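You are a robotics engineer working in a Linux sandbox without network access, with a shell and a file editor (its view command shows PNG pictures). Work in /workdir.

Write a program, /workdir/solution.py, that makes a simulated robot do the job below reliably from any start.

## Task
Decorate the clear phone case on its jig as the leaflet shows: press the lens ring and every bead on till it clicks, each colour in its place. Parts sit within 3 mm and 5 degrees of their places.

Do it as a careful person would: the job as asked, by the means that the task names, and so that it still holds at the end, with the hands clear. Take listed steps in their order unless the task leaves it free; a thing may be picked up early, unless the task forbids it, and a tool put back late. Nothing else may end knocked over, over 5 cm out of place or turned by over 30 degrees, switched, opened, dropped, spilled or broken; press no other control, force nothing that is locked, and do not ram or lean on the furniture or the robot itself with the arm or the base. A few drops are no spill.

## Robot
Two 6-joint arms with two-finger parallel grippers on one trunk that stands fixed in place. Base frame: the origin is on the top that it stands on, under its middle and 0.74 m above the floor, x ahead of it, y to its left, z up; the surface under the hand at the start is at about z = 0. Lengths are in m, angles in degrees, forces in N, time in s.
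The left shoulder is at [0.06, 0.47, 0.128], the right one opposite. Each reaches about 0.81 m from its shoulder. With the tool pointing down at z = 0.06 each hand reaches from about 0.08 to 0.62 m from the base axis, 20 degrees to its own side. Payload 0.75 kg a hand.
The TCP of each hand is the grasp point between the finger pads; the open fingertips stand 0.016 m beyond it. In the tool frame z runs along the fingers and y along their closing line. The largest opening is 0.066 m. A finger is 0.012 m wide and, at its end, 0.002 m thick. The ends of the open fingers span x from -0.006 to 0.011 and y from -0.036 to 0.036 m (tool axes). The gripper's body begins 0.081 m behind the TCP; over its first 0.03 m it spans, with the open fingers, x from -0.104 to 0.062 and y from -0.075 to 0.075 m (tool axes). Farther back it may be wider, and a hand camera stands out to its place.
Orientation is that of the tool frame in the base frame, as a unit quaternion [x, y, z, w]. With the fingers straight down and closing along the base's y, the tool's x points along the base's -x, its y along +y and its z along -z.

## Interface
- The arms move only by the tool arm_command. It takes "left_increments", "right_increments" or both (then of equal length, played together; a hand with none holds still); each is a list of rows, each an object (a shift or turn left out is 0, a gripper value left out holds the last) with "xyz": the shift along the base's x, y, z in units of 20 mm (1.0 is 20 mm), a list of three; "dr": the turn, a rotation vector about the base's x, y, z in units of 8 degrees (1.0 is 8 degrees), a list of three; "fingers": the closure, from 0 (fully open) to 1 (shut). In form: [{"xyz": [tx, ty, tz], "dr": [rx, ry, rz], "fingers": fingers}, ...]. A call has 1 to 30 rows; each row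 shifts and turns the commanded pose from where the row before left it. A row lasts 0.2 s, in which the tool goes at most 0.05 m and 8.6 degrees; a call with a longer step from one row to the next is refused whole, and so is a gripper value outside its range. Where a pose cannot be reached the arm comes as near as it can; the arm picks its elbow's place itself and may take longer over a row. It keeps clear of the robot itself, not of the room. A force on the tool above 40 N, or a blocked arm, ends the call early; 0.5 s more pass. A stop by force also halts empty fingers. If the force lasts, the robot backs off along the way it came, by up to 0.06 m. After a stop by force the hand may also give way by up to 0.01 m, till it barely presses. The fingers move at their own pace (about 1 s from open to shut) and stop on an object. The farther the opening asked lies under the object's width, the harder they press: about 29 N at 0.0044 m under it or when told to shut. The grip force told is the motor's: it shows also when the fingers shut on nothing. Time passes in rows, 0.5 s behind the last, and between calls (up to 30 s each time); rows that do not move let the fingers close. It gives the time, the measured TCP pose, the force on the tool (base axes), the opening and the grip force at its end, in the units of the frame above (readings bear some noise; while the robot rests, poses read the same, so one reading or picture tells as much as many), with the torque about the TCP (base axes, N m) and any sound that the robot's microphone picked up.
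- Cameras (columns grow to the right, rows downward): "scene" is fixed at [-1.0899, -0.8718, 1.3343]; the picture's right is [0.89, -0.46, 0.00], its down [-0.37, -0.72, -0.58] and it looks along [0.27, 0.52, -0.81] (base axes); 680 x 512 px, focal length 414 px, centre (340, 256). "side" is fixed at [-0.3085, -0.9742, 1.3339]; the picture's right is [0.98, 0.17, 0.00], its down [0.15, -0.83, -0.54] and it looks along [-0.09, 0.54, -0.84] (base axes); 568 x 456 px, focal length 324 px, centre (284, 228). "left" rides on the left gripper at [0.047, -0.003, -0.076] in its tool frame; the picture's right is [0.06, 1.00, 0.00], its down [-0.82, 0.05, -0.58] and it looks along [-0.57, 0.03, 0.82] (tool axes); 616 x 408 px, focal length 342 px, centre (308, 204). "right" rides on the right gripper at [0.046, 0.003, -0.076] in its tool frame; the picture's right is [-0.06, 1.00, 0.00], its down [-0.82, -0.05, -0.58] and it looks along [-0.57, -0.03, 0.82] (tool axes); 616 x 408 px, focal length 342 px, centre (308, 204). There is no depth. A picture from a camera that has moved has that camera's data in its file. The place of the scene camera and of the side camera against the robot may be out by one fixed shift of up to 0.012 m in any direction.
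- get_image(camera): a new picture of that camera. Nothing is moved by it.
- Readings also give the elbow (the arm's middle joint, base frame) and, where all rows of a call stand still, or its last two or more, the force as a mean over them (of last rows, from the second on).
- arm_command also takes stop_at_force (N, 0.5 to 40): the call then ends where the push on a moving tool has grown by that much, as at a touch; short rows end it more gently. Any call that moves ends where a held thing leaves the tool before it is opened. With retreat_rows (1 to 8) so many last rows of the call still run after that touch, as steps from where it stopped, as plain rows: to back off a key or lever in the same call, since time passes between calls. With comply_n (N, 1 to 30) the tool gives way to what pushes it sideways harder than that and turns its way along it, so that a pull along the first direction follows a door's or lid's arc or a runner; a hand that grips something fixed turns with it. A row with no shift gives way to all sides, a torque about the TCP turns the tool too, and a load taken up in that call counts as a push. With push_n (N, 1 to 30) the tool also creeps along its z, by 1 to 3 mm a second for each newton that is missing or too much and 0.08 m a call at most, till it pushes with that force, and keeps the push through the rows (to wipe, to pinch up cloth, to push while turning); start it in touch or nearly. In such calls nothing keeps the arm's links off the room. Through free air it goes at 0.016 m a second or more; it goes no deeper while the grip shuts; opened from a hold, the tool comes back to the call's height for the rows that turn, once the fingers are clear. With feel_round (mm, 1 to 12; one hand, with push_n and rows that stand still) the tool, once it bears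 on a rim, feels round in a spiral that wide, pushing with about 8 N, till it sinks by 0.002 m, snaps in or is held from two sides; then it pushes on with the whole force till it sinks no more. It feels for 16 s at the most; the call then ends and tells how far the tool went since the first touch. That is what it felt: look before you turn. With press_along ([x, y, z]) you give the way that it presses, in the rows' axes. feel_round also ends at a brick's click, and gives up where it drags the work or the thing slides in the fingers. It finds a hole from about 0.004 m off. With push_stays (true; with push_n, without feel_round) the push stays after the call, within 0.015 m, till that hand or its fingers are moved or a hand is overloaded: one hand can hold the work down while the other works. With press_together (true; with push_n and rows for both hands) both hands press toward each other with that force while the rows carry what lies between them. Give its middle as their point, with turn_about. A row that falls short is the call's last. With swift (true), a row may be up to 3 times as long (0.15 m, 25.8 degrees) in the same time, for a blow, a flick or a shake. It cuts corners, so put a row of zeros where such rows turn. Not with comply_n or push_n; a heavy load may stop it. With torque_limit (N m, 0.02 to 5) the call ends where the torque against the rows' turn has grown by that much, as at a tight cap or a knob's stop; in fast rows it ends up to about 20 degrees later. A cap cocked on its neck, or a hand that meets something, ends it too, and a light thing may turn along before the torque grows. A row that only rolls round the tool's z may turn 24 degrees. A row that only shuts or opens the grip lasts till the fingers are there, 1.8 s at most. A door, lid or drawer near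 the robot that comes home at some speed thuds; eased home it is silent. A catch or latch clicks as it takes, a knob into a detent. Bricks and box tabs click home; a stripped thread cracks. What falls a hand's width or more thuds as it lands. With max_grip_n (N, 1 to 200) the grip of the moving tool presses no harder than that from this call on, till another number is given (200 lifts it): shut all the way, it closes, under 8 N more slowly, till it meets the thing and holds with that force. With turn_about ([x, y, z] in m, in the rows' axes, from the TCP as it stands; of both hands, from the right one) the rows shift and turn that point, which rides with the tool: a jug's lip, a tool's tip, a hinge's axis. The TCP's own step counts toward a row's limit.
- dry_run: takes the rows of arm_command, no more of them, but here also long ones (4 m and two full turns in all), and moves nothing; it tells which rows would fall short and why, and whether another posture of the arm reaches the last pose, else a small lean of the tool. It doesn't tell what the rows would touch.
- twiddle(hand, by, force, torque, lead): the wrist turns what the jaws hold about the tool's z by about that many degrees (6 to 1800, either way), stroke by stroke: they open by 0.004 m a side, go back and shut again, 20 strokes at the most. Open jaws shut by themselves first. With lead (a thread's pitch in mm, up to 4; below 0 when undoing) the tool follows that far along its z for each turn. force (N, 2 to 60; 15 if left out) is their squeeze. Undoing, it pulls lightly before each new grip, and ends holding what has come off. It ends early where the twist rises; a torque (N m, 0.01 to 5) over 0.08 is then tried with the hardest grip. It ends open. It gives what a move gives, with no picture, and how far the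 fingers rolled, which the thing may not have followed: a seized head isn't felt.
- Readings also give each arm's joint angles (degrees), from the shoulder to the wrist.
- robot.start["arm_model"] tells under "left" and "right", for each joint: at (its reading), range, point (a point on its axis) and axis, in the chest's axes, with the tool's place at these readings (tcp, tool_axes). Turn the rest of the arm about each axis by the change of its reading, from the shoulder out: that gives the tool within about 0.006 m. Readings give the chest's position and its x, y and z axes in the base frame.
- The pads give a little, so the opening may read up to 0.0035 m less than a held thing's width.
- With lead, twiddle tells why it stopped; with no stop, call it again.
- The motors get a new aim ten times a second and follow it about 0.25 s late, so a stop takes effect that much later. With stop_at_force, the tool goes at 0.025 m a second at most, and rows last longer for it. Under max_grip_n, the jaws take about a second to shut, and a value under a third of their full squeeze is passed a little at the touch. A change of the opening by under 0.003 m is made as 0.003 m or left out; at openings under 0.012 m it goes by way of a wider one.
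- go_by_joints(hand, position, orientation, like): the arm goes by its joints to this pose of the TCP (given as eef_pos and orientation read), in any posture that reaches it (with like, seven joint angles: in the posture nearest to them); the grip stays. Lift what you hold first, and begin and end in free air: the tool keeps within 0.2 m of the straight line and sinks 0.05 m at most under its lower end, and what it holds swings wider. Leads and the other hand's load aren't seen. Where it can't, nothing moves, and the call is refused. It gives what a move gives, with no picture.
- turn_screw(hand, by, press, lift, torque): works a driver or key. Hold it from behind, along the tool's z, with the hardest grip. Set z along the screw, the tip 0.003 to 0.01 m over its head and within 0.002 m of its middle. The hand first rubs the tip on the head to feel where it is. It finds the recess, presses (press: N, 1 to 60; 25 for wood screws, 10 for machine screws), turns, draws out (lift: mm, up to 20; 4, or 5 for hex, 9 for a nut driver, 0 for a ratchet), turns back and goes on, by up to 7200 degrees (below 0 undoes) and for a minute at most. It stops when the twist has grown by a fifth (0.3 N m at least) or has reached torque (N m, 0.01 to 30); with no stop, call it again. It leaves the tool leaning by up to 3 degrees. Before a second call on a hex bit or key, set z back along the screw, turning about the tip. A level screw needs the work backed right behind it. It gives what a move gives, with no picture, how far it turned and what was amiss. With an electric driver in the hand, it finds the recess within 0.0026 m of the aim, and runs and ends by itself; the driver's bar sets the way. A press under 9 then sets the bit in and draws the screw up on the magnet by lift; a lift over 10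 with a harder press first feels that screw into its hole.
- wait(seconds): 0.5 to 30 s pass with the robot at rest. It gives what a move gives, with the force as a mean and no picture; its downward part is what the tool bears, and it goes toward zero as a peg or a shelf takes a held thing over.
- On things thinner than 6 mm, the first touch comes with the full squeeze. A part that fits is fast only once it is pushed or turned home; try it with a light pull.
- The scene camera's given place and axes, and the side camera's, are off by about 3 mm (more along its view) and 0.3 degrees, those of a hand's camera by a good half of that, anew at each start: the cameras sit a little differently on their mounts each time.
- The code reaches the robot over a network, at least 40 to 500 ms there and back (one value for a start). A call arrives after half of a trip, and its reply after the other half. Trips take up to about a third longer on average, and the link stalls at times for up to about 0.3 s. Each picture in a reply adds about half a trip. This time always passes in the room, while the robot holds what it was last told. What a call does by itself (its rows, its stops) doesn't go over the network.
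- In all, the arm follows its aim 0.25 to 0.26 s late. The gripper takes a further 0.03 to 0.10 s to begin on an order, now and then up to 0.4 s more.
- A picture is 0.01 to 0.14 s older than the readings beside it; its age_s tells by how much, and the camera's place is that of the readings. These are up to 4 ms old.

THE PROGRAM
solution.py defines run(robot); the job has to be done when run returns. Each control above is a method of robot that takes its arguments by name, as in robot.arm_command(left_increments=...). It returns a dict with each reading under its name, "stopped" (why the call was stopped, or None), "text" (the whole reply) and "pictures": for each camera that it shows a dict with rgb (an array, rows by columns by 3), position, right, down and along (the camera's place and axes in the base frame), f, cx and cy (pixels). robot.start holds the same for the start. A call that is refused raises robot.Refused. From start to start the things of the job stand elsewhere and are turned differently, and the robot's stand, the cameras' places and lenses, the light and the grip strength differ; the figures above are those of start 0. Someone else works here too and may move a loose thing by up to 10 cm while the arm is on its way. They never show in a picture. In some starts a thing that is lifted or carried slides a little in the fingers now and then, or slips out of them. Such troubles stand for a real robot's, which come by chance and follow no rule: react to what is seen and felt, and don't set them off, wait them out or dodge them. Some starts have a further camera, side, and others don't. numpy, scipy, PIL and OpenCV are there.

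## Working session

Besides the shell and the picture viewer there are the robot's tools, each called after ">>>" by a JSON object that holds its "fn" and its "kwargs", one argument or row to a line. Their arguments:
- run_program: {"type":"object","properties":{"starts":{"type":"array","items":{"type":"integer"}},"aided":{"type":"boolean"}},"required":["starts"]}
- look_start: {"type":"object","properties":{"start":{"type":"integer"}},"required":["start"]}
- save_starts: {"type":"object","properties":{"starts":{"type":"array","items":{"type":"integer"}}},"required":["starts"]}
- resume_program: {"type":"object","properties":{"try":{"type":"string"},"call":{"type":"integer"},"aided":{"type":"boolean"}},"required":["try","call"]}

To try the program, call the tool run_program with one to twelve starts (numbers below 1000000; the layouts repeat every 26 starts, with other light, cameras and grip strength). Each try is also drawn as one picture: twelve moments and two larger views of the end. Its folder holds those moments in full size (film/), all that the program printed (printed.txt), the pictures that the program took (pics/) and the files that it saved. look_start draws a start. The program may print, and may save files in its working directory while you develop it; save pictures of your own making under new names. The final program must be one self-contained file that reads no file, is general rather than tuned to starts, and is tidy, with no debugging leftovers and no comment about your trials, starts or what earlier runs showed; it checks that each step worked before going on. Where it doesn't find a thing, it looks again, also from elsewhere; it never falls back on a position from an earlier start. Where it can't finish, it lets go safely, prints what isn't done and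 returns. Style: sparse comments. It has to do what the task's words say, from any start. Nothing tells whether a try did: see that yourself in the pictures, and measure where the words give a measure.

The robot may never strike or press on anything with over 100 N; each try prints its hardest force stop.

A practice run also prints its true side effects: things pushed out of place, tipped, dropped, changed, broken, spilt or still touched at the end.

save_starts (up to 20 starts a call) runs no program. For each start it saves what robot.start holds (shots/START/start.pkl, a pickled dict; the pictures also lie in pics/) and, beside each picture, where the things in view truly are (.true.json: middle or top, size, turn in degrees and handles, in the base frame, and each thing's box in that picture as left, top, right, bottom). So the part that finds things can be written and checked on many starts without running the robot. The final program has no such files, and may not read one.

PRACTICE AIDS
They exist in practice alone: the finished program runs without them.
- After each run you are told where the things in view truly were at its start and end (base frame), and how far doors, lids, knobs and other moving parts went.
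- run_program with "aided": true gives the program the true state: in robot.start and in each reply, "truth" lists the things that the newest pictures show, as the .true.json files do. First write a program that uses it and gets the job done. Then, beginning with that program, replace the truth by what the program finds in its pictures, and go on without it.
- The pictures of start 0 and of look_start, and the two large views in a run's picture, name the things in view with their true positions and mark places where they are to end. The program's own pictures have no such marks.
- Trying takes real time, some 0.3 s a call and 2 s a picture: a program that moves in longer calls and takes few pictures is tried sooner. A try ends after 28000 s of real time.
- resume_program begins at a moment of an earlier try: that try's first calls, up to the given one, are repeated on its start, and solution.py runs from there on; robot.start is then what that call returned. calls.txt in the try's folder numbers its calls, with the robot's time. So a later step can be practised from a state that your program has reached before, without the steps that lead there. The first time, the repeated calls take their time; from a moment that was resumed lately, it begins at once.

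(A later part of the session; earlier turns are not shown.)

>>> {"fn": "run_program", "kwargs": {
  "starts": [120,121,122,123,124,125,31337,56789,250003,424242,777001,900100]
}}

```text
start 120: the program ran to its end; ended at 1451 s after 707 calls; force stops 0; side effects: none; picture: runs/039_start120/film.png
truly, at the start (base frame, m): lens ring middle [0.436, -0.231, 0.01], turned 41.0 degrees; purple bead middle [0.382, -0.243, 0.015], turned 126.0 degrees; yellow bead middle [0.3, -0.163, 0.007], turned 89.0 degrees; green bead middle [0.29, -0.346, 0.007], turned 173.0 degrees; yellow bead middle [0.291, 0.013, 0.007], turned 65.0 degrees; blue bead middle [0.384, -0.205, 0.015], turned -29.0 degrees; green bead middle [0.391, 0.14, 0.015], turned 14.0 degrees; red bead middle [0.349, 0.058, 0.019], turned -89.0 degrees; green bead middle [0.348, 0.02, 0.007], turned 175.0 degrees; yellow bead middle [0.417, -0.178, 0.015], turned 9.0 degrees; yellow bead middle [0.415, 0.065, 0.015], turned -108.0 degrees; red bead middle [0.423, 0.109, 0.015], turned -73.0 degrees; green bead middle [0.386, 0.206, 0.007], turned 168.0 degrees; left bead board middle [0.328, 0.105, 0.007], turned -90.0 degrees; bead phone case middle [0.328, -0.07, 0.029], turned -90.0 degrees; case jig middle [0.328, -0.07, 0.015], turned -90.0 degrees
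truly, at the end (base frame, m): lens ring middle [0.386, -0.051, 0.036], turned 174.0 degrees; purple bead middle [0.384, -0.095, 0.041], turned -160.0 degrees; yellow bead middle [0.358, -0.045, 0.041], turned 95.0 degrees; green bead middle [0.358, -0.095, 0.041], turned -166.0 degrees; red bead middle [0.347, -0.07, 0.041], turned 90.0 degrees; green bead middle [0.311, -0.095, 0.041], turned 43.0 degrees; yellow bead middle [0.288, -0.095, 0.041], turned 59.0 degrees; blue bead middle [0.323, -0.07, 0.041], turned -28.0 degrees; yellow bead middle [0.335, -0.095, 0.041], turned 74.0 degrees; green bead middle [0.264, -0.095, 0.041], turned 43.0 degrees; red bead middle [0.3, -0.07, 0.041], turned -113.0 degrees; green bead middle [0.288, -0.045, 0.041], turned 119.0 degrees; yellow bead middle [0.311, -0.045, 0.041], turned 59.0 degrees; yellow bead middle [0.276, -0.07, 0.041], turned 88.0 degrees; red bead middle [0.264, -0.045, 0.041], turned 103.0 degrees; green bead middle [0.335, -0.045, 0.041], turned 87.0 degrees
The ring and all beads are pressed home in their places.

start 121: the program ran to its end; ended at 1478 s after 811 calls; force stops 0; side effects: none; picture: runs/039_start121/film.png
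truly, at the start (base frame, m): lens ring middle [0.4, -0.245, 0.013], turned -90.0 degrees; purple bead middle [0.269, -0.328, 0.007], turned 84.0 degrees; green bead middle [0.407, -0.358, 0.007], turned 12.0 degrees; green bead middle [0.402, -0.192, 0.015], turned 1.0 degrees; blue bead middle [0.26, -0.245, 0.019], turned -90.0 degrees; green bead middle [0.39, 0.124, 0.015], turned 123.0 degrees; red bead middle [0.427, 0.13, 0.015], turned 143.0 degrees; yellow bead middle [0.368, -0.149, 0.007], turned 142.0 degrees; red bead middle [0.452, 0.037, 0.007], turned 150.0 degrees; left bead board middle [0.328, 0.105, 0.007], turned -90.0 degrees; bead phone case middle [0.328, -0.07, 0.029], turned -90.0 degrees; case jig middle [0.328, -0.07, 0.015], turned -90.0 degrees; bead case leaflet middle [0.586, -0.039, 0.133], turned -85.0 degrees; right bead board middle [0.328, -0.245, 0.007], turned -90.0 degrees
truly, at the end (base frame, m): lens ring middle [0.386, -0.05, 0.036], turned -58.0 degrees; purple bead middle [0.384, -0.095, 0.041], turned -126.0 degrees; yellow bead middle [0.358, -0.045, 0.041], turned 133.0 degrees; green bead middle [0.358, -0.095, 0.041], turned 61.0 degrees; red bead middle [0.347, -0.07, 0.041], turned 89.0 degrees; green bead middle [0.264, -0.095, 0.041], turned 44.0 degrees; yellow bead middle [0.311, -0.045, 0.041], turned 176.0 degrees; blue bead middle [0.323, -0.07, 0.041], turned -69.0 degrees; yellow bead middle [0.276, -0.07, 0.041], turned 52.0 degrees; green bead middle [0.288, -0.045, 0.041], turned 71.0 degrees; red bead middle [0.3, -0.07, 0.041], turned 56.0 degrees; green bead middle [0.335, -0.045, 0.041], turned -179.0 degrees; yellow bead middle [0.335, -0.095, 0.041], turned -155.0 degrees; yellow bead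 middle [0.288, -0.095, 0.041], turned 73.0 degrees; red bead middle [0.264, -0.045, 0.041], turned -74.0 degrees; green bead middle [0.311, -0.095, 0.041], turned 89.0 degrees
The ring and all beads are pressed home in their places.

start 122: the program ran to its end; ended at 1343 s after 734 calls; force stops 0; side effects: none; picture: runs/039_start122/film.png
truly, at the start (base frame, m): lens ring middle [0.418, -0.1, 0.013], turned 141.0 degrees; green bead middle [0.318, -0.239, 0.007], turned 60.0 degrees; yellow bead middle [0.279, 0.171, 0.007], turned -137.0 degrees; blue bead middle [0.304, -0.005, 0.007], turned 67.0 degrees; green bead middle [0.302, 0.345, 0.007], turned -94.0 degrees; red bead middle [0.446, 0.29, 0.007], turned 169.0 degrees; green bead middle [0.366, 0.339, 0.007], turned -116.0 degrees; yellow bead middle [0.417, -0.04, 0.015], turned -45.0 degrees; yellow bead middle [0.412, 0.183, 0.015], turned -80.0 degrees; red bead middle [0.378, 0.278, 0.015], turned 153.0 degrees; green bead middle [0.417, 0.22, 0.015], turned 121.0 degrees; right bead board middle [0.328, -0.095, 0.007], turned -90.0 degrees; bead phone case middle [0.328, 0.08, 0.029], turned -90.0 degrees; left bead board middle [0.328, 0.255, 0.007], turned -90.0 degrees; case jig middle [0.328, 0.08, 0.015], turned -90.0 degrees; bead case leaflet middle [0.585, 0.102, 0.133], turned -91.0 degrees
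truly, at the end (base frame, m): lens ring middle [0.385, 0.099, 0.036], turned -130.0 degrees; purple bead middle [0.384, 0.055, 0.041], turned 120.0 degrees; yellow bead middle [0.287, 0.055, 0.041], turned 130.0 degrees; green bead middle [0.264, 0.056, 0.041], turned 156.0 degrees; red bead middle [0.346, 0.08, 0.041], turned 134.0 degrees; green bead middle [0.287, 0.105, 0.041], turned 106.0 degrees; yellow bead middle [0.334, 0.055, 0.041], turned 135.0 degrees; blue bead middle [0.323, 0.08, 0.041], turned 135.0 degrees; yellow bead middle [0.358, 0.105, 0.041], turned 101.0 degrees; green bead middle [0.358, 0.055, 0.041], turned -109.0 degrees; red bead middle [0.264, 0.106, 0.041], turned 28.0 degrees; green bead middle [0.334, 0.105, 0.041], turned 135.0 degrees; yellow bead middle [0.276, 0.081, 0.041], turned 90.0 degrees; yellow bead middle [0.311, 0.105, 0.041], turned 120.0 degrees; red bead middle [0.299, 0.08, 0.041], turned 135.0 degrees; green bead middle [0.311, 0.055, 0.041], turned 78.0 degrees
truly, parts that move: brown carton back bottom flap turns from 90 (shut) to 0 (open) degrees: 0 at the start, 0 to 0 on the way, 0 at the end; brown carton left bottom flap turns from 90 (shut) to 0 (open) degrees: 0 at the start, 0 to 0 on the way, 0 at the end
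The ring and all beads are pressed home in their places.

start 123: the program ran to its end; ended at 1274 s after 689 calls; force stops 0; side effects: none; picture: runs/039_start123/film.png
truly, at the start (base frame, m): lens ring middle [0.4, -0.145, 0.013], turned -90.0 degrees; purple bead middle [0.404, -0.101, 0.015], turned 34.0 degrees; green bead middle [0.391, -0.26, 0.007], turned 22.0 degrees; red bead middle [0.23, 0.144, 0.015], turned -51.0 degrees; green bead middle [0.235, -0.304, 0.007], turned 72.0 degrees; blue bead middle [0.29, -0.048, 0.007], turned -4.0 degrees; red bead middle [0.36, 0.305, 0.007], turned 138.0 degrees; green bead middle [0.375, 0.302, 0.007], turned -22.0 degrees; yellow bead middle [0.446, -0.203, 0.007], turned -31.0 degrees; yellow bead middle [0.353, 0.103, 0.007], turned -21.0 degrees; red bead middle [0.406, 0.204, 0.015], turned 101.0 degrees; green bead middle [0.411, 0.167, 0.015], turned 132.0 degrees; bead phone case middle [0.328, 0.03, 0.029], turned -90.0 degrees; left bead board middle [0.328, 0.205, 0.007], turned -90.0 degrees; case jig middle [0.328, 0.03, 0.015], turned -90.0 degrees; right bead board middle [0.328, -0.145, 0.007], turned -90.0 degrees
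truly, at the end (base frame, m): lens ring middle [0.386, 0.05, 0.036], turned 119.0 degrees; yellow bead middle [0.276, 0.03, 0.041], turned 74.0 degrees; green bead middle [0.264, 0.005, 0.041], turned 75.0 degrees; red bead middle [0.347, 0.03, 0.041], turned 119.0 degrees; green bead middle [0.358, 0.005, 0.041], turned -74.0 degrees; yellow bead middle [0.335, 0.005, 0.041], turned 118.0 degrees; blue bead middle [0.323, 0.03, 0.041], turned 75.0 degrees; yellow bead middle [0.311, 0.055, 0.041], turned 74.0 degrees; green bead middle [0.335, 0.055, 0.041], turned -127.0 degrees; red bead middle [0.3, 0.03, 0.041], turned -98.0 degrees; green bead middle [0.311, 0.005, 0.041], turned -98.0 degrees; yellow bead middle [0.358, 0.055, 0.041], turned 16.0 degrees; yellow bead middle [0.288, 0.005, 0.041], turned -99.0 degrees; red bead middle [0.264, 0.055, 0.041], turned 134.0 degrees; green bead middle [0.288, 0.055, 0.041], turned 130.0 degrees; denim shorts middle [0.297, 0.614, 0.033], its own corners (two of the hem, then the upper outer ends) [[0.287, 0.568, 0.001], [0.417, 0.577, 0.001], [0.415, 0.682, 0.006], [0.267, 0.707, 0.002]], the middle of its top edge [0.373, 0.634, 0.001], 18% lying open
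truly, parts that move: brown carton back bottom flap turns from 90 (shut) to 0 (open) degrees: 0 at the start, 0 to 0 on the way, 0 at the end
yellow bead 2 from the lens end: the part has moved
The ring and all beads are pressed home in their places.

start 124: the program ran to its end; ended at 1266 s after 666 calls; force stops 0; side effects: none; picture: runs/039_start124/film.png
truly, at the start (base frame, m): lens ring middle [0.389, -0.151, 0.013], turned -52.0 degrees; green bead middle [0.393, -0.264, 0.015], turned -96.0 degrees; green bead middle [0.385, -0.208, 0.015], turned -43.0 degrees; yellow bead middle [0.286, 0.061, 0.007], turned -82.0 degrees; green bead middle [0.409, 0.162, 0.015], turned 42.0 degrees; red bead middle [0.406, 0.085, 0.015], turned 142.0 degrees; green bead middle [0.338, 0.069, 0.007], turned 60.0 degrees; yellow bead middle [0.373, 0.255, 0.007], turned -150.0 degrees; red bead middle [0.378, 0.154, 0.015], turned 158.0 degrees; green bead middle [0.331, 0.247, 0.007], turned -4.0 degrees; left bead board middle [0.328, 0.155, 0.007], turned -90.0 degrees; right bead board middle [0.328, -0.195, 0.007], turned -90.0 degrees; bead phone case middle [0.328, -0.02, 0.029], turned -90.0 degrees; case jig middle [0.328, -0.02, 0.015], turned -90.0 degrees; bead case leaflet middle [0.585, -0.033, 0.133], turned -90.0 degrees
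truly, at the end (base frame, m): lens ring middle [0.386, 0.0, 0.036], turned 143.0 degrees; purple bead middle [0.384, -0.044, 0.041], turned 74.0 degrees; yellow bead middle [0.358, 0.005, 0.041], turned -91.0 degrees; green bead middle [0.358, -0.045, 0.041], turned 65.0 degrees; red bead middle [0.346, -0.02, 0.041], turned 106.0 degrees; green bead middle [0.311, -0.045, 0.041], turned 46.0 degrees; yellow bead middle [0.335, -0.045, 0.041], turned 93.0 degrees; blue bead middle [0.323, -0.02, 0.041], turned -81.0 degrees; yellow bead middle [0.276, -0.02, 0.041], turned 105.0 degrees; green bead middle [0.288, 0.005, 0.041], turned 120.0 degrees; red bead middle [0.299, -0.02, 0.041], turned 105.0 degrees; green bead middle [0.264, -0.045, 0.041], turned 91.0 degrees; yellow bead middle [0.311, 0.005, 0.041], turned 62.0 degrees; yellow bead middle [0.288, -0.045, 0.041], turned -39.0 degrees; red bead middle [0.264, 0.005, 0.041], turned 121.0 degrees; green bead middle [0.335, 0.005, 0.041], turned 39.0 degrees
truly, parts that move: brown carton back bottom flap turns from 90 (shut) to 0 (open) degrees: 0 at the start, 0 to 0 on the way, 0 at the end
The ring and all beads are pressed home in their places.

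start 125: the program ran to its end; ended at 1399 s after 660 calls; force stops 0; side effects: none; picture: runs/039_start125/film.png
truly, at the start (base frame, m): lens ring middle [0.407, -0.197, 0.013], turned -90.0 degrees; green bead middle [0.375, -0.303, 0.007], turned 101.0 degrees; blue bead middle [0.391, -0.141, 0.015], turned 82.0 degrees; green bead middle [0.41, 0.202, 0.015], turned -90.0 degrees; red bead middle [0.413, 0.155, 0.015], turned 166.0 degrees; green bead middle [0.308, 0.24, 0.007], turned -109.0 degrees; yellow bead middle [0.433, -0.084, 0.008], turned 151.0 degrees; yellow bead middle [0.305, 0.056, 0.007], turned 70.0 degrees; red bead middle [0.42, 0.081, 0.015], turned 9.0 degrees; green bead middle [0.384, 0.22, 0.015], turned 90.0 degrees; left bead board middle [0.328, 0.155, 0.007], turned -90.0 degrees; right bead board middle [0.335, -0.197, 0.007], turned -90.0 degrees; bead phone case middle [0.328, -0.02, 0.029], turned -90.0 degrees; case jig middle [0.328, -0.02, 0.015], turned -90.0 degrees; bead case leaflet middle [0.589, 0.02, 0.133], turned -95.0 degrees; lens board middle [0.098, 0.135, -0.136], turned -90.0 degrees
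truly, at the end (base frame, m): lens ring middle [0.386, 0.0, 0.036], turned 118.0 degrees; purple bead middle [0.384, -0.044, 0.041], turned 64.0 degrees; yellow bead middle [0.358, 0.006, 0.041], turned -176.0 degrees; green bead middle [0.311, -0.045, 0.041], turned -104.0 degrees; red bead middle [0.347, -0.02, 0.041], turned -44.0 degrees; green bead middle [0.358, -0.044, 0.041], turned -180.0 degrees; yellow bead middle [0.335, -0.045, 0.041], turned 91.0 degrees; blue bead middle [0.323, -0.02, 0.041], turned 61.0 degrees; yellow bead middle [0.288, -0.045, 0.041], turned 90.0 degrees; green bead middle [0.264, -0.045, 0.041], turned 90.0 degrees; red bead middle [0.264, 0.005, 0.041], turned 120.0 degrees; green bead middle [0.335, 0.005, 0.041], turned 105.0 degrees; yellow bead middle [0.311, 0.005, 0.041], turned -175.0 degrees; yellow bead middle [0.276, -0.02, 0.041], turned -5.0 degrees; red bead middle [0.3, -0.02, 0.041], turned 105.0 degrees; green bead middle [0.288, 0.005, 0.041], turned 120.0 degrees
The ring and all beads are pressed home in their places.

start 31337: the program ran to its end; ended at 1447 s after 731 calls; force stops 0; side effects: none; picture: runs/039_start31337/film.png
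truly, at the start (base frame, m): lens ring middle [0.431, -0.206, 0.012], turned 61.0 degrees; green bead middle [0.373, -0.35, 0.007], turned 134.0 degrees; green bead middle [0.387, 0.132, 0.015], turned -48.0 degrees; red bead middle [0.341, 0.049, 0.008], turned 0.0 degrees; green bead middle [0.352, 0.201, 0.019], turned -90.0 degrees; red bead middle [0.421, 0.111, 0.015], turned 79.0 degrees; green bead middle [0.403, 0.17, 0.015], turned 29.0 degrees; bead phone case middle [0.328, -0.02, 0.029], turned -90.0 degrees; right bead board middle [0.328, -0.195, 0.007], turned -90.0 degrees; left bead board middle [0.33, 0.153, 0.007], turned -90.0 degrees; case jig middle [0.328, -0.02, 0.015], turned -90.0 degrees; bead case leaflet middle [0.591, 0.07, 0.133], turned -86.0 degrees
truly, at the end (base frame, m): lens ring middle [0.386, 0.0, 0.036], turned 89.0 degrees; purple bead middle [0.385, -0.045, 0.041], turned -155.0 degrees; yellow bead middle [0.311, 0.005, 0.041], turned -118.0 degrees; green bead middle [0.312, -0.045, 0.041], turned 47.0 degrees; red bead middle [0.347, -0.02, 0.041], turned 34.0 degrees; green bead middle [0.359, -0.045, 0.041], turned 62.0 degrees; yellow bead middle [0.276, -0.02, 0.041], turned 62.0 degrees; blue bead middle [0.323, -0.02, 0.041], turned -118.0 degrees; yellow bead middle [0.288, -0.045, 0.041], turned 97.0 degrees; green bead middle [0.265, -0.045, 0.041], turned 106.0 degrees; red bead middle [0.3, -0.02, 0.041], turned -75.0 degrees; green bead middle [0.335, 0.005, 0.041], turned 51.0 degrees; yellow bead middle [0.358, 0.005, 0.041], turned -29.0 degrees; yellow bead middle [0.335, -0.045, 0.041], turned 90.0 degrees; red bead middle [0.264, 0.005, 0.041], turned 121.0 degrees; green bead middle [0.288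, 0.005, 0.041], turned 61.0 degrees
red bead 4 from the lens end: the part is not where it was seen
The ring and all beads are pressed home in their places.

start 56789: the program ran to its end; ended at 1538 s after 706 calls; force stops 0; side effects: none; picture: runs/039_start56789/film.png
truly, at the start (base frame, m): lens ring middle [0.4, -0.145, 0.013], turned -90.0 degrees; green bead middle [0.398, -0.191, 0.015], turned 25.0 degrees; green bead middle [0.433, 0.123, 0.007], turned -87.0 degrees; red bead middle [0.406, 0.102, 0.007], turned 25.0 degrees; green bead middle [0.366, 0.289, 0.007], turned 3.0 degrees; yellow bead middle [0.376, -0.097, 0.016], turned 85.0 degrees; yellow bead middle [0.413, 0.158, 0.015], turned -41.0 degrees; red bead middle [0.424, 0.195, 0.015], turned 125.0 degrees; green bead middle [0.388, 0.222, 0.015], turned -148.0 degrees; left bead board middle [0.34, 0.198, 0.007], turned -85.0 degrees; bead phone case middle [0.328, 0.03, 0.029], turned -90.0 degrees; right bead board middle [0.328, -0.145, 0.007], turned -90.0 degrees; case jig middle [0.328, 0.03, 0.015], turned -90.0 degrees; bead case leaflet middle [0.564, 0.102, 0.133], turned -91.0 degrees; lens board middle [0.098, 0.185, -0.136], turned -90.0 degrees
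truly, at the end (base frame, m): lens ring middle [0.386, 0.05, 0.036], turned -74.0 degrees; yellow bead middle [0.358, 0.055, 0.041], turned 92.0 degrees; green bead middle [0.358, 0.005, 0.041], turned 77.0 degrees; red bead middle [0.299, 0.03, 0.041], turned 122.0 degrees; green bead middle [0.311, 0.005, 0.041], turned -31.0 degrees; yellow bead middle [0.335, 0.005, 0.041], turned 96.0 degrees; blue bead middle [0.323, 0.03, 0.041], turned -31.0 degrees; yellow bead middle [0.288, 0.005, 0.041], turned 117.0 degrees; green bead middle [0.264, 0.005, 0.041], turned 179.0 degrees; red bead middle [0.346, 0.03, 0.041], turned 152.0 degrees; green bead middle [0.335, 0.055, 0.041], turned -9.0 degrees; yellow bead middle [0.311, 0.055, 0.041], turned 92.0 degrees; yellow bead middle [0.276, 0.03, 0.041], turned 119.0 degrees; red bead middle [0.264, 0.055, 0.041], turned 137.0 degrees; green bead middle [0.288, 0.055, 0.041], turned 146.0 degrees; denim shorts middle [0.297, 0.614, 0.033], its own corners (two of the hem, then the upper outer ends) [[0.287, 0.568, 0.001], [0.417, 0.577, 0.001], [0.415, 0.682, 0.006], [0.267, 0.707, 0.002]], the middle of its top edge [0.373, 0.634, 0.001], 18% lying open
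The ring and all beads are pressed home in their places.

start 250003: the program ran to its end; ended at 1402 s after 724 calls; force stops 0; side effects: none; picture: runs/039_start250003/film.png
truly, at the start (base frame, m): lens ring middle [0.426, -0.171, 0.013], turned -38.0 degrees; yellow bead middle [0.382, -0.125, 0.015], turned -84.0 degrees; green bead middle [0.38, -0.307, 0.007], turned 39.0 degrees; green bead middle [0.438, -0.234, 0.007], turned -41.0 degrees; green bead middle [0.382, 0.163, 0.015], turned -41.0 degrees; red bead middle [0.403, 0.115, 0.015], turned -163.0 degrees; green bead middle [0.436, 0.161, 0.007], turned -179.0 degrees; yellow bead middle [0.413, 0.195, 0.015], turned 64.0 degrees; green bead middle [0.438, 0.118, 0.007], turned -18.0 degrees; right bead board middle [0.328, -0.195, 0.007], turned -90.0 degrees; left bead board middle [0.328, 0.155, 0.007], turned -90.0 degrees; bead phone case middle [0.328, -0.02, 0.029], turned -90.0 degrees; case jig middle [0.328, -0.02, 0.015], turned -90.0 degrees; bead case leaflet middle [0.584, -0.046, 0.133], turned -94.0 degrees; lens board middle [0.098, 0.135, -0.136], turned -90.0 degrees
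truly, at the end (base frame, m): lens ring middle [0.386, 0.0, 0.036], turned -49.0 degrees; purple bead middle [0.384, -0.045, 0.041], turned 60.0 degrees; yellow bead middle [0.311, 0.005, 0.041], turned 73.0 degrees; green bead middle [0.358, -0.045, 0.041], turned -180.0 degrees; red bead middle [0.347, -0.02, 0.041], turned 63.0 degrees; green bead middle [0.311, -0.045, 0.041], turned 49.0 degrees; yellow bead middle [0.288, -0.045, 0.041], turned 105.0 degrees; blue bead middle [0.323, -0.02, 0.041], turned -84.0 degrees; yellow bead middle [0.335, -0.045, 0.041], turned -89.0 degrees; green bead middle [0.335, 0.005, 0.041], turned 115.0 degrees; red bead middle [0.3, -0.02, 0.041], turned 59.0 degrees; green bead middle [0.288, 0.005, 0.041], turned 101.0 degrees; yellow bead middle [0.358, 0.005, 0.041], turned 113.0 degrees; yellow bead middle [0.276, -0.02, 0.041], turned 104.0 degrees; red bead middle [0.264, 0.005, 0.041], turned 84.0 degrees; green bead middle [0.264, -0.045, 0.041], turned 98.0 degrees
The ring and all beads are pressed home in their places.

start 424242: the program ran to its end; ended at 1290 s after 689 calls; force stops 0; side effects: none; picture: runs/039_start424242/film.png
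truly, at the start (base frame, m): lens ring middle [0.4, -0.295, 0.013], turned -90.0 degrees; yellow bead middle [0.425, -0.233, 0.015], turned 127.0 degrees; green bead middle [0.312, -0.423, 0.007], turned 97.0 degrees; blue bead middle [0.387, -0.19, 0.007], turned 85.0 degrees; denim shorts middle [0.297, 0.464, 0.033], its own corners (two of the hem, then the upper outer ends) [[0.287, 0.418, 0.001], [0.417, 0.427, 0.001], [0.415, 0.532, 0.006], [0.267, 0.557, 0.002]], the middle of its top edge [0.373, 0.484, 0.001], 18% lying open; right bead board middle [0.328, -0.295, 0.007], turned -90.0 degrees; yellow backdrop cloth middle [0.332, -0.757, 0.027], its own corners [[0.269, -0.653, 0.001], [0.334, -0.714, 0.001], [0.394, -0.811, 0.029], [0.372, -0.704, 0.017]], 18% lying open; bead phone case middle [0.328, -0.12, 0.029], turned -90.0 degrees; case jig middle [0.328, -0.12, 0.015], turned -90.0 degrees
truly, at the end (base frame, m): lens ring middle [0.386, -0.1, 0.036], turned 131.0 degrees; purple bead middle [0.384, -0.145, 0.041], turned 16.0 degrees; yellow bead middle [0.335, -0.145, 0.041], turned 46.0 degrees; green bead middle [0.358, -0.145, 0.041], turned 17.0 degrees; red bead middle [0.346, -0.12, 0.041], turned 81.0 degrees; green bead middle [0.335, -0.095, 0.041], turned 118.0 degrees; yellow bead middle [0.311, -0.095, 0.041], turned 31.0 degrees; blue bead middle [0.323, -0.12, 0.041], turned -98.0 degrees; yellow bead middle [0.288, -0.145, 0.041], turned 61.0 degrees; green bead middle [0.288, -0.095, 0.041], turned -5.0 degrees; red bead middle [0.299, -0.12, 0.041], turned 73.0 degrees; green bead middle [0.311, -0.145, 0.041], turned -97.0 degrees; yellow bead middle [0.358, -0.095, 0.041], turned 46.0 degrees; yellow bead middle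 [0.276, -0.12, 0.041], turned 104.0 degrees; red bead middle [0.264, -0.095, 0.041], turned 111.0 degrees; green bead middle [0.264, -0.145, 0.041], turned 61.0 degrees
truly, parts that move: brown carton back bottom flap turns from 90 (shut) to 0 (open) degrees: 0 at the start, 0 to 0 on the way, 0 at the end; brown carton front bottom flap turns from 90 (shut) to 0 (open) degrees: 0 at the start, 0 to 0 on the way, 0 at the end
red bead 14 from the lens end: the part has moved
The ring and all beads are pressed home in their places.

start 777001: the program ran to its end; ended at 1532 s after 817 calls; force stops 0; side effects: none; picture: runs/039_start777001/film.png
truly, at the start (base frame, m): lens ring middle [0.4, -0.245, 0.013], turned -90.0 degrees; green bead middle [0.407, -0.358, 0.007], turned 12.0 degrees; green bead middle [0.402, -0.192, 0.015], turned 1.0 degrees; green bead middle [0.39, 0.124, 0.015], turned 123.0 degrees; red bead middle [0.427, 0.13, 0.015], turned 143.0 degrees; yellow bead middle [0.368, -0.149, 0.007], turned 142.0 degrees; red bead middle [0.452, 0.037, 0.007], turned 150.0 degrees; right bead board middle [0.328, -0.245, 0.007], turned -90.0 degrees; left bead board middle [0.328, 0.105, 0.007], turned -90.0 degrees; bead phone case middle [0.328, -0.07, 0.029], turned -90.0 degrees; case jig middle [0.328, -0.07, 0.015], turned -90.0 degrees; bead case leaflet middle [0.586, -0.039, 0.133], turned -85.0 degrees
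truly, at the end (base frame, m): lens ring middle [0.385, -0.051, 0.036], turned 88.0 degrees; green bead middle [0.334, -0.045, 0.041], turned 59.0 degrees; yellow bead middle [0.311, -0.045, 0.041], turned 171.0 degrees; blue bead middle [0.322, -0.07, 0.041], turned -117.0 degrees; yellow bead middle [0.275, -0.07, 0.041], turned 74.0 degrees; green bead middle [0.264, -0.095, 0.041], turned 86.0 degrees; red bead middle [0.264, -0.045, 0.041], turned 74.0 degrees; green bead middle [0.311, -0.095, 0.041], turned -120.0 degrees; yellow bead middle [0.358, -0.045, 0.041], turned -144.0 degrees; yellow bead middle [0.287, -0.095, 0.041], turned 71.0 degrees; red bead middle [0.299, -0.07, 0.041], turned -55.0 degrees; green bead middle [0.287, -0.045, 0.041], turned 0.0 degrees; denim shorts middle [0.297, 0.514, 0.033], its own corners (two of the hem, then the upper outer ends) [[0.287, 0.468, 0.001], [0.417, 0.477, 0.001], [0.415, 0.582, 0.006], [0.267, 0.607, 0.002]], the middle of its top edge [0.373, 0.534, 0.001], 18% lying open; yellow backdrop cloth middle [0.332, -0.708, 0.027], its own corners [[0.269, -0.603, 0.001], [0.334, -0.664, 0.001], [0.393, -0.761, 0.029], [0.371, -0.654, 0.017]], 18% lying open; right bead board middle [0.331, -0.241, 0.007], turned -89.0 degrees
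yellow bead 2 from the lens end: the part has moved
The ring and all beads are pressed home in their places.

start 900100: the program ran to its end; ended at 1538 s after 712 calls; force stops 0; side effects: none; picture: runs/039_start900100/film.png
truly, at the start (base frame, m): lens ring middle [0.426, -0.236, 0.013], turned -161.0 degrees; yellow bead middle [0.313, -0.144, 0.007], turned 58.0 degrees; green bead middle [0.378, -0.34, 0.007], turned 65.0 degrees; green bead middle [0.381, -0.191, 0.015], turned 139.0 degrees; red bead middle [0.414, 0.06, 0.015], turned 156.0 degrees; green bead middle [0.301, 0.187, 0.008], turned 111.0 degrees; yellow bead middle [0.413, 0.101, 0.015], turned 3.0 degrees; red bead middle [0.414, 0.147, 0.015], turned -173.0 degrees; green bead middle [0.384, 0.147, 0.015], turned -49.0 degrees; left bead board middle [0.328, 0.105, 0.007], turned -90.0 degrees; bead phone case middle [0.328, -0.07, 0.029], turned -90.0 degrees; case jig middle [0.328, -0.07, 0.015], turned -90.0 degrees; right bead board middle [0.328, -0.245, 0.007], turned -90.0 degrees; bead case leaflet middle [0.564, -0.118, 0.133], turned -89.0 degrees
truly, at the end (base frame, m): lens ring middle [0.386, -0.05, 0.036], turned -116.0 degrees; yellow bead middle [0.311, -0.045, 0.041], turned -134.0 degrees; red bead middle [0.346, -0.07, 0.041], turned -29.0 degrees; green bead middle [0.311, -0.095, 0.041], turned 61.0 degrees; yellow bead middle [0.335, -0.095, 0.041], turned 72.0 degrees; blue bead middle [0.323, -0.07, 0.041], turned -31.0 degrees; yellow bead middle [0.288, -0.095, 0.041], turned 74.0 degrees; green bead middle [0.288, -0.045, 0.041], turned -106.0 degrees; red bead middle [0.299, -0.07, 0.041], turned 89.0 degrees; green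 bead middle [0.335, -0.045, 0.041], turned -162.0 degrees; yellow bead middle [0.358, -0.045, 0.041], turned 62.0 degrees; yellow bead middle [0.276, -0.07, 0.041], turned 91.0 degrees; red bead middle [0.264, -0.045, 0.041], turned 106.0 degrees; green bead middle [0.264, -0.095, 0.041], turned 75.0 degrees; denim shorts middle [0.297, 0.514, 0.033], its own corners (two of the hem, then the upper outer ends) [[0.287, 0.468, 0.001], [0.417, 0.477, 0.001], [0.415, 0.582, 0.006], [0.267, 0.607, 0.002]], the middle of its top edge [0.373, 0.534, 0.001], 18% lying open; yellow backdrop cloth middle [0.332, -0.707, 0.027], its own corners [[0.269, -0.603, 0.001], [0.334, -0.664, 0.001], [0.393, -0.761, 0.029], [0.372, -0.654, 0.017]], 18% lying open
truly, parts that move: brown carton left bottom flap turns from 90 (shut) to 0 (open) degrees: 0 at the start, 0 to 0 on the way, 0 at the end; brown carton front bottom flap turns from 90 (shut) to 0 (open) degrees: 0 at the start, 0 to 0 on the way, 0 at the end
The ring and all beads are pressed home in their places.
```

```bash
cd /workdir && python3 - <<'E'
import glob,os,cv2,numpy as np
ims=[]
for s in (123,56789,777001,900100):
    fs=sorted(glob.glob(f'runs/039_start{s}/pics/*.png'),key=lambda f:int(os.path.basename(f).split('_')[0]))
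    names=[l.split() for l in open(f'runs/039_start{s}/calls.txt')]
    k=2+(names[-3][-1]=='get_image')
    im=cv2.imread(fs[-k])[::-1,::-1].copy(); ims.append(cv2.putText(im,str(s),(5,20),0,.7,(255,0,255),2)); print(s,names[-6:])
cv2.imwrite('my/last.png',np.vstack([np.hstack(ims[:2]),np.hstack(ims[2:])]))
E
```

```text
123 [['684', '1260.8', 's', 'arm_command'], ['685', '1266.2', 's', 'arm_command'], ['686', '1266.2', 's', 'get_image'], ['687', '1268.3', 's', 'arm_command'], ['688', '1268.3', 's', 'get_image'], ['689', '1274.1', 's', 'arm_command']]
56789 [['701', '1523.8', 's', 'arm_command'], ['702', '1527.4', 's', 'arm_command'], ['703', '1527.8', 's', 'get_image'], ['704', '1530.4', 's', 'arm_command'], ['705', '1530.9', 's', 'get_image'], ['706', '1537.8', 's', 'arm_command']]
777001 [['812', '1521.1', 's', 'arm_command'], ['813', '1521.2', 's', 'get_image'], ['814', '1523.3', 's', 'arm_command'], ['815', '1523.4', 's', 'get_image'], ['816', '1530.2', 's', 'arm_command'], ['817', '1531.8', 's', 'arm_command']]
900100 [['707', '1524.0', 's', 'arm_command'], ['708', '1529.1', 's', 'arm_command'], ['709', '1529.4', 's', 'get_image'], ['710', '1531.9', 's', 'arm_command'], ['711', '1532.2', 's', 'get_image'], ['712', '1538.0', 's', 'arm_command']]
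```

View /workdir/my/last.png

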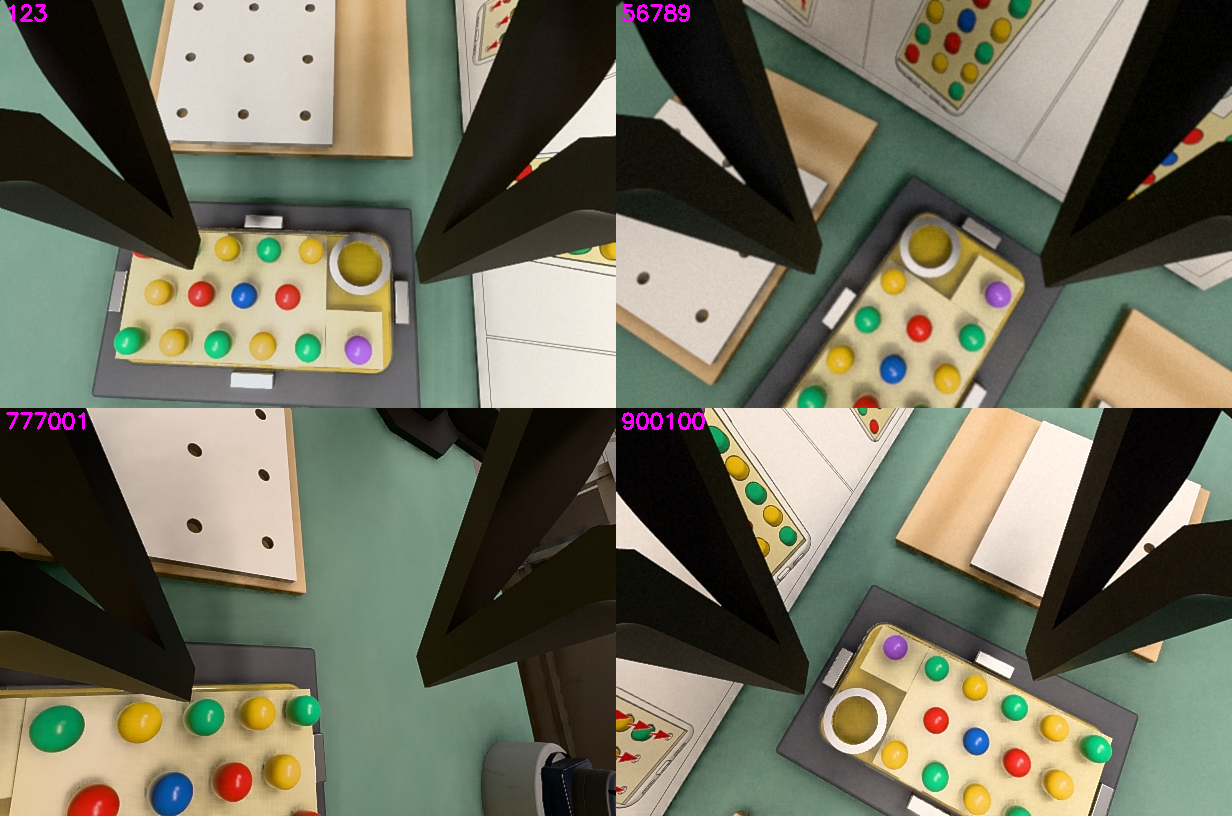

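```bash
cd /workdir && cmp solution.py final_039.py && grep get_image runs/039_start777001/calls.txt | tail -8 | tr '\n' ';' && cat > solution.py <<'E'
def run(robot):
    T=[t for t in robot.start.get("truth") or [] if t["name"].endswith(" bead") or t["name"]=="lens ring"]
    print(len(T),"parts; heights",sorted({t["centre"][2] for t in T}),"greatest tilt",max([t.get("tilt",0) for t in T],default=None))
E
```

```text
768 1431.7 s get_image;770 1435.3 s get_image;773 1440.0 s get_image;785 1459.1 s get_image;800 1493.6 s get_image;802 1496.6 s get_image;813 1521.2 s get_image;815 1523.4 s get_image;
```

>>> {"fn": "resume_program", "kwargs": {
  "try": "039_start123",
  "call": 686,
  "aided": true
}}

```text
start 123: the program ran to its end; ended at 1266 s after 0 calls; force stops 0; side effects: none; picture: runs/040_start123/film.png
truly, at the start (base frame, m): lens ring middle [0.4, -0.145, 0.013], turned -90.0 degrees; purple bead middle [0.404, -0.101, 0.015], turned 34.0 degrees; green bead middle [0.391, -0.26, 0.007], turned 22.0 degrees; red bead middle [0.23, 0.144, 0.015], turned -51.0 degrees; green bead middle [0.235, -0.304, 0.007], turned 72.0 degrees; blue bead middle [0.29, -0.048, 0.007], turned -4.0 degrees; red bead middle [0.36, 0.305, 0.007], turned 138.0 degrees; green bead middle [0.375, 0.302, 0.007], turned -22.0 degrees; yellow bead middle [0.446, -0.203, 0.007], turned -31.0 degrees; yellow bead middle [0.353, 0.103, 0.007], turned -21.0 degrees; red bead middle [0.406, 0.204, 0.015], turned 101.0 degrees; green bead middle [0.411, 0.167, 0.015], turned 132.0 degrees; bead phone case middle [0.328, 0.03, 0.029], turned -90.0 degrees; left bead board middle [0.328, 0.205, 0.007], turned -90.0 degrees; case jig middle [0.328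, 0.03, 0.015], turned -90.0 degrees; right bead board middle [0.328, -0.145, 0.007], turned -90.0 degrees
truly, at the end (base frame, m): lens ring middle [0.386, 0.05, 0.036], turned 119.0 degrees; purple bead middle [0.384, 0.006, 0.041], turned 75.0 degrees; yellow bead middle [0.276, 0.03, 0.041], turned 74.0 degrees; green bead middle [0.264, 0.005, 0.041], turned 75.0 degrees; red bead middle [0.347, 0.03, 0.041], turned 119.0 degrees; green bead middle [0.358, 0.005, 0.041], turned -74.0 degrees; yellow bead middle [0.335, 0.005, 0.041], turned 118.0 degrees; blue bead middle [0.323, 0.03, 0.041], turned 75.0 degrees; yellow bead middle [0.311, 0.055, 0.041], turned 74.0 degrees; green bead middle [0.335, 0.055, 0.041], turned -127.0 degrees; red bead middle [0.3, 0.03, 0.041], turned -98.0 degrees; green bead middle [0.311, 0.005, 0.041], turned -98.0 degrees; yellow bead middle [0.358, 0.055, 0.041], turned 16.0 degrees; yellow bead middle [0.288, 0.005, 0.041], turned -99.0 degrees; red bead middle [0.264, 0.055, 0.041], turned 134.0 degrees; green bead middle [0.288, 0.055, 0.041], turned 130.0 degrees
16 parts; heights [0.036, 0.041] greatest tilt 0
```

>>> {"fn": "resume_program", "kwargs": {
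  "try": "039_start56789",
  "call": 703,
  "aided": true
}}

```text
start 56789: the program ran to its end; ended at 1528 s after 0 calls; force stops 0; side effects: none; picture: runs/041_start56789/film.png
truly, at the start (base frame, m): lens ring middle [0.4, -0.145, 0.013], turned -90.0 degrees; green bead middle [0.398, -0.191, 0.015], turned 25.0 degrees; green bead middle [0.433, 0.123, 0.007], turned -87.0 degrees; red bead middle [0.406, 0.102, 0.007], turned 25.0 degrees; green bead middle [0.366, 0.289, 0.007], turned 3.0 degrees; yellow bead middle [0.376, -0.097, 0.016], turned 85.0 degrees; yellow bead middle [0.413, 0.158, 0.015], turned -41.0 degrees; red bead middle [0.424, 0.195, 0.015], turned 125.0 degrees; green bead middle [0.388, 0.222, 0.015], turned -148.0 degrees; left bead board middle [0.34, 0.198, 0.007], turned -85.0 degrees; bead phone case middle [0.328, 0.03, 0.029], turned -90.0 degrees; right bead board middle [0.328, -0.145, 0.007], turned -90.0 degrees; case jig middle [0.328, 0.03, 0.015], turned -90.0 degrees; bead case leaflet middle [0.564, 0.102, 0.133], turned -91.0 degrees; lens board middle [0.098, 0.185, -0.136], turned -90.0 degrees
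truly, at the end (base frame, m): lens ring middle [0.386, 0.05, 0.036], turned -74.0 degrees; purple bead middle [0.384, 0.005, 0.041], turned 77.0 degrees; yellow bead middle [0.358, 0.055, 0.041], turned 92.0 degrees; green bead middle [0.358, 0.005, 0.041], turned 77.0 degrees; red bead middle [0.299, 0.03, 0.041], turned 122.0 degrees; green bead middle [0.311, 0.005, 0.041], turned -31.0 degrees; yellow bead middle [0.335, 0.005, 0.041], turned 96.0 degrees; blue bead middle [0.323, 0.03, 0.041], turned -31.0 degrees; red bead middle [0.346, 0.03, 0.041], turned 152.0 degrees; green bead middle [0.335, 0.055, 0.041], turned -9.0 degrees; yellow bead middle [0.311, 0.055, 0.041], turned 92.0 degrees; green bead middle [0.288, 0.055, 0.041], turned 146.0 degrees; bead phone case middle [0.328, 0.03, 0.029], turned -90.0 degrees; case jig middle [0.328, 0.03, 0.015], turned -90.0 degrees; bead case leaflet middle [0.564, 0.102, 0.133], turned -91.0 degrees; left bead board middle [0.336, 0.2, 0.007], turned -84.0 degrees
14 parts; heights [0.036, 0.041] greatest tilt 0
```

>>> {"fn": "resume_program", "kwargs": {
  "try": "039_start900100",
  "call": 709,
  "aided": true
}}

```text
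start 900100: the program ran to its end; ended at 1530 s after 0 calls; force stops 0; side effects: none; picture: runs/042_start900100/film.png
truly, at the start (base frame, m): lens ring middle [0.426, -0.236, 0.013], turned -161.0 degrees; yellow bead middle [0.313, -0.144, 0.007], turned 58.0 degrees; green bead middle [0.378, -0.34, 0.007], turned 65.0 degrees; green bead middle [0.381, -0.191, 0.015], turned 139.0 degrees; red bead middle [0.414, 0.06, 0.015], turned 156.0 degrees; green bead middle [0.301, 0.187, 0.008], turned 111.0 degrees; yellow bead middle [0.413, 0.101, 0.015], turned 3.0 degrees; red bead middle [0.414, 0.147, 0.015], turned -173.0 degrees; green bead middle [0.384, 0.147, 0.015], turned -49.0 degrees; left bead board middle [0.328, 0.105, 0.007], turned -90.0 degrees; bead phone case middle [0.328, -0.07, 0.029], turned -90.0 degrees; case jig middle [0.328, -0.07, 0.015], turned -90.0 degrees; right bead board middle [0.328, -0.245, 0.007], turned -90.0 degrees; bead case leaflet middle [0.564, -0.118, 0.133], turned -89.0 degrees
truly, at the end (base frame, m): lens ring middle [0.386, -0.05, 0.036], turned -116.0 degrees; purple bead middle [0.384, -0.094, 0.041], turned 46.0 degrees; yellow bead middle [0.311, -0.045, 0.041], turned -134.0 degrees; green bead middle [0.358, -0.095, 0.041], turned 22.0 degrees; red bead middle [0.346, -0.07, 0.041], turned -29.0 degrees; green bead middle [0.311, -0.095, 0.041], turned 61.0 degrees; yellow bead middle [0.335, -0.095, 0.041], turned 72.0 degrees; blue bead middle [0.323, -0.07, 0.041], turned -31.0 degrees; yellow bead middle [0.288, -0.095, 0.041], turned 74.0 degrees; green bead middle [0.288, -0.045, 0.041], turned -106.0 degrees; red bead middle [0.299, -0.07, 0.041], turned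 89.0 degrees; green bead middle [0.335, -0.045, 0.041], turned -162.0 degrees; yellow bead middle [0.358, -0.045, 0.041], turned 62.0 degrees; yellow bead middle [0.276, -0.07, 0.041], turned 91.0 degrees; red bead middle [0.264, -0.045, 0.041], turned 106.0 degrees; green bead middle [0.264, -0.095, 0.041], turned 75.0 degrees
truly, parts that move: brown carton left bottom flap turns from 90 (shut) to 0 (open) degrees: 0 at the start, 0 to 0 on the way, 0 at the end
16 parts; heights [0.036, 0.041] greatest tilt 0
```

>>> {"fn": "resume_program", "kwargs": {
  "try": "039_start777001",
  "call": 800,
  "aided": true
}}

```text
start 777001: the program ran to its end; ended at 1494 s after 0 calls; force stops 0; side effects: none; picture: runs/043_start777001/film.png
truly, at the start (base frame, m): lens ring middle [0.4, -0.245, 0.013], turned -90.0 degrees; green bead middle [0.407, -0.358, 0.007], turned 12.0 degrees; green bead middle [0.402, -0.192, 0.015], turned 1.0 degrees; green bead middle [0.39, 0.124, 0.015], turned 123.0 degrees; red bead middle [0.427, 0.13, 0.015], turned 143.0 degrees; yellow bead middle [0.368, -0.149, 0.007], turned 142.0 degrees; red bead middle [0.452, 0.037, 0.007], turned 150.0 degrees; right bead board middle [0.328, -0.245, 0.007], turned -90.0 degrees; left bead board middle [0.328, 0.105, 0.007], turned -90.0 degrees; bead phone case middle [0.328, -0.07, 0.029], turned -90.0 degrees; case jig middle [0.328, -0.07, 0.015], turned -90.0 degrees; bead case leaflet middle [0.586, -0.039, 0.133], turned -85.0 degrees
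truly, at the end (base frame, m): purple bead middle [0.384, -0.095, 0.041], turned -115.0 degrees; yellow bead middle [0.334, -0.095, 0.041], turned -89.0 degrees; green bead middle [0.358, -0.095, 0.041], turned 58.0 degrees; red bead middle [0.346, -0.07, 0.041], turned 88.0 degrees; yellow bead middle [0.311, -0.045, 0.041], turned 171.0 degrees; blue bead middle [0.322, -0.07, 0.041], turned -117.0 degrees; yellow bead middle [0.275, -0.07, 0.041], turned 74.0 degrees; green bead middle [0.263, -0.094, 0.042], turned 86.0 degrees; red bead middle [0.264, -0.045, 0.041], turned 74.0 degrees; green bead middle [0.311, -0.095, 0.041], turned -120.0 degrees; yellow bead middle [0.358, -0.045, 0.041], turned -144.0 degrees; yellow bead middle [0.287, -0.095, 0.041], turned 71.0 degrees; red bead middle [0.299, -0.07, 0.041], turned -55.0 degrees; green bead middle [0.287, -0.045, 0.041], turned 0.0 degrees; bead phone case middle [0.328, -0.07, 0.029], turned -90.0 degrees; case jig middle [0.328, -0.07, 0.015], turned -90.0 degrees
truly, parts that move: brown carton left bottom flap turns from 90 (shut) to 0 (open) degrees: 0 at the start, 0 to 0 on the way, 0 at the end; brown carton front bottom flap turns from 90 (shut) to 0 (open) degrees: 0 at the start, 0 to 0 on the way, 0 at the end
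15 parts; heights [0.036, 0.041, 0.042] greatest tilt 0
```

```bash
cd /workdir && cp final_039.py solution.py && cmp solution.py runs/039_start120/solution.py && echo "same as the tried file" && grep -n -i -E "truth|open\(|pickle|debug|start [0-9]|trial" solution.py; wc -l solution.py
```

```text
same as the tried file
1554 solution.py
```

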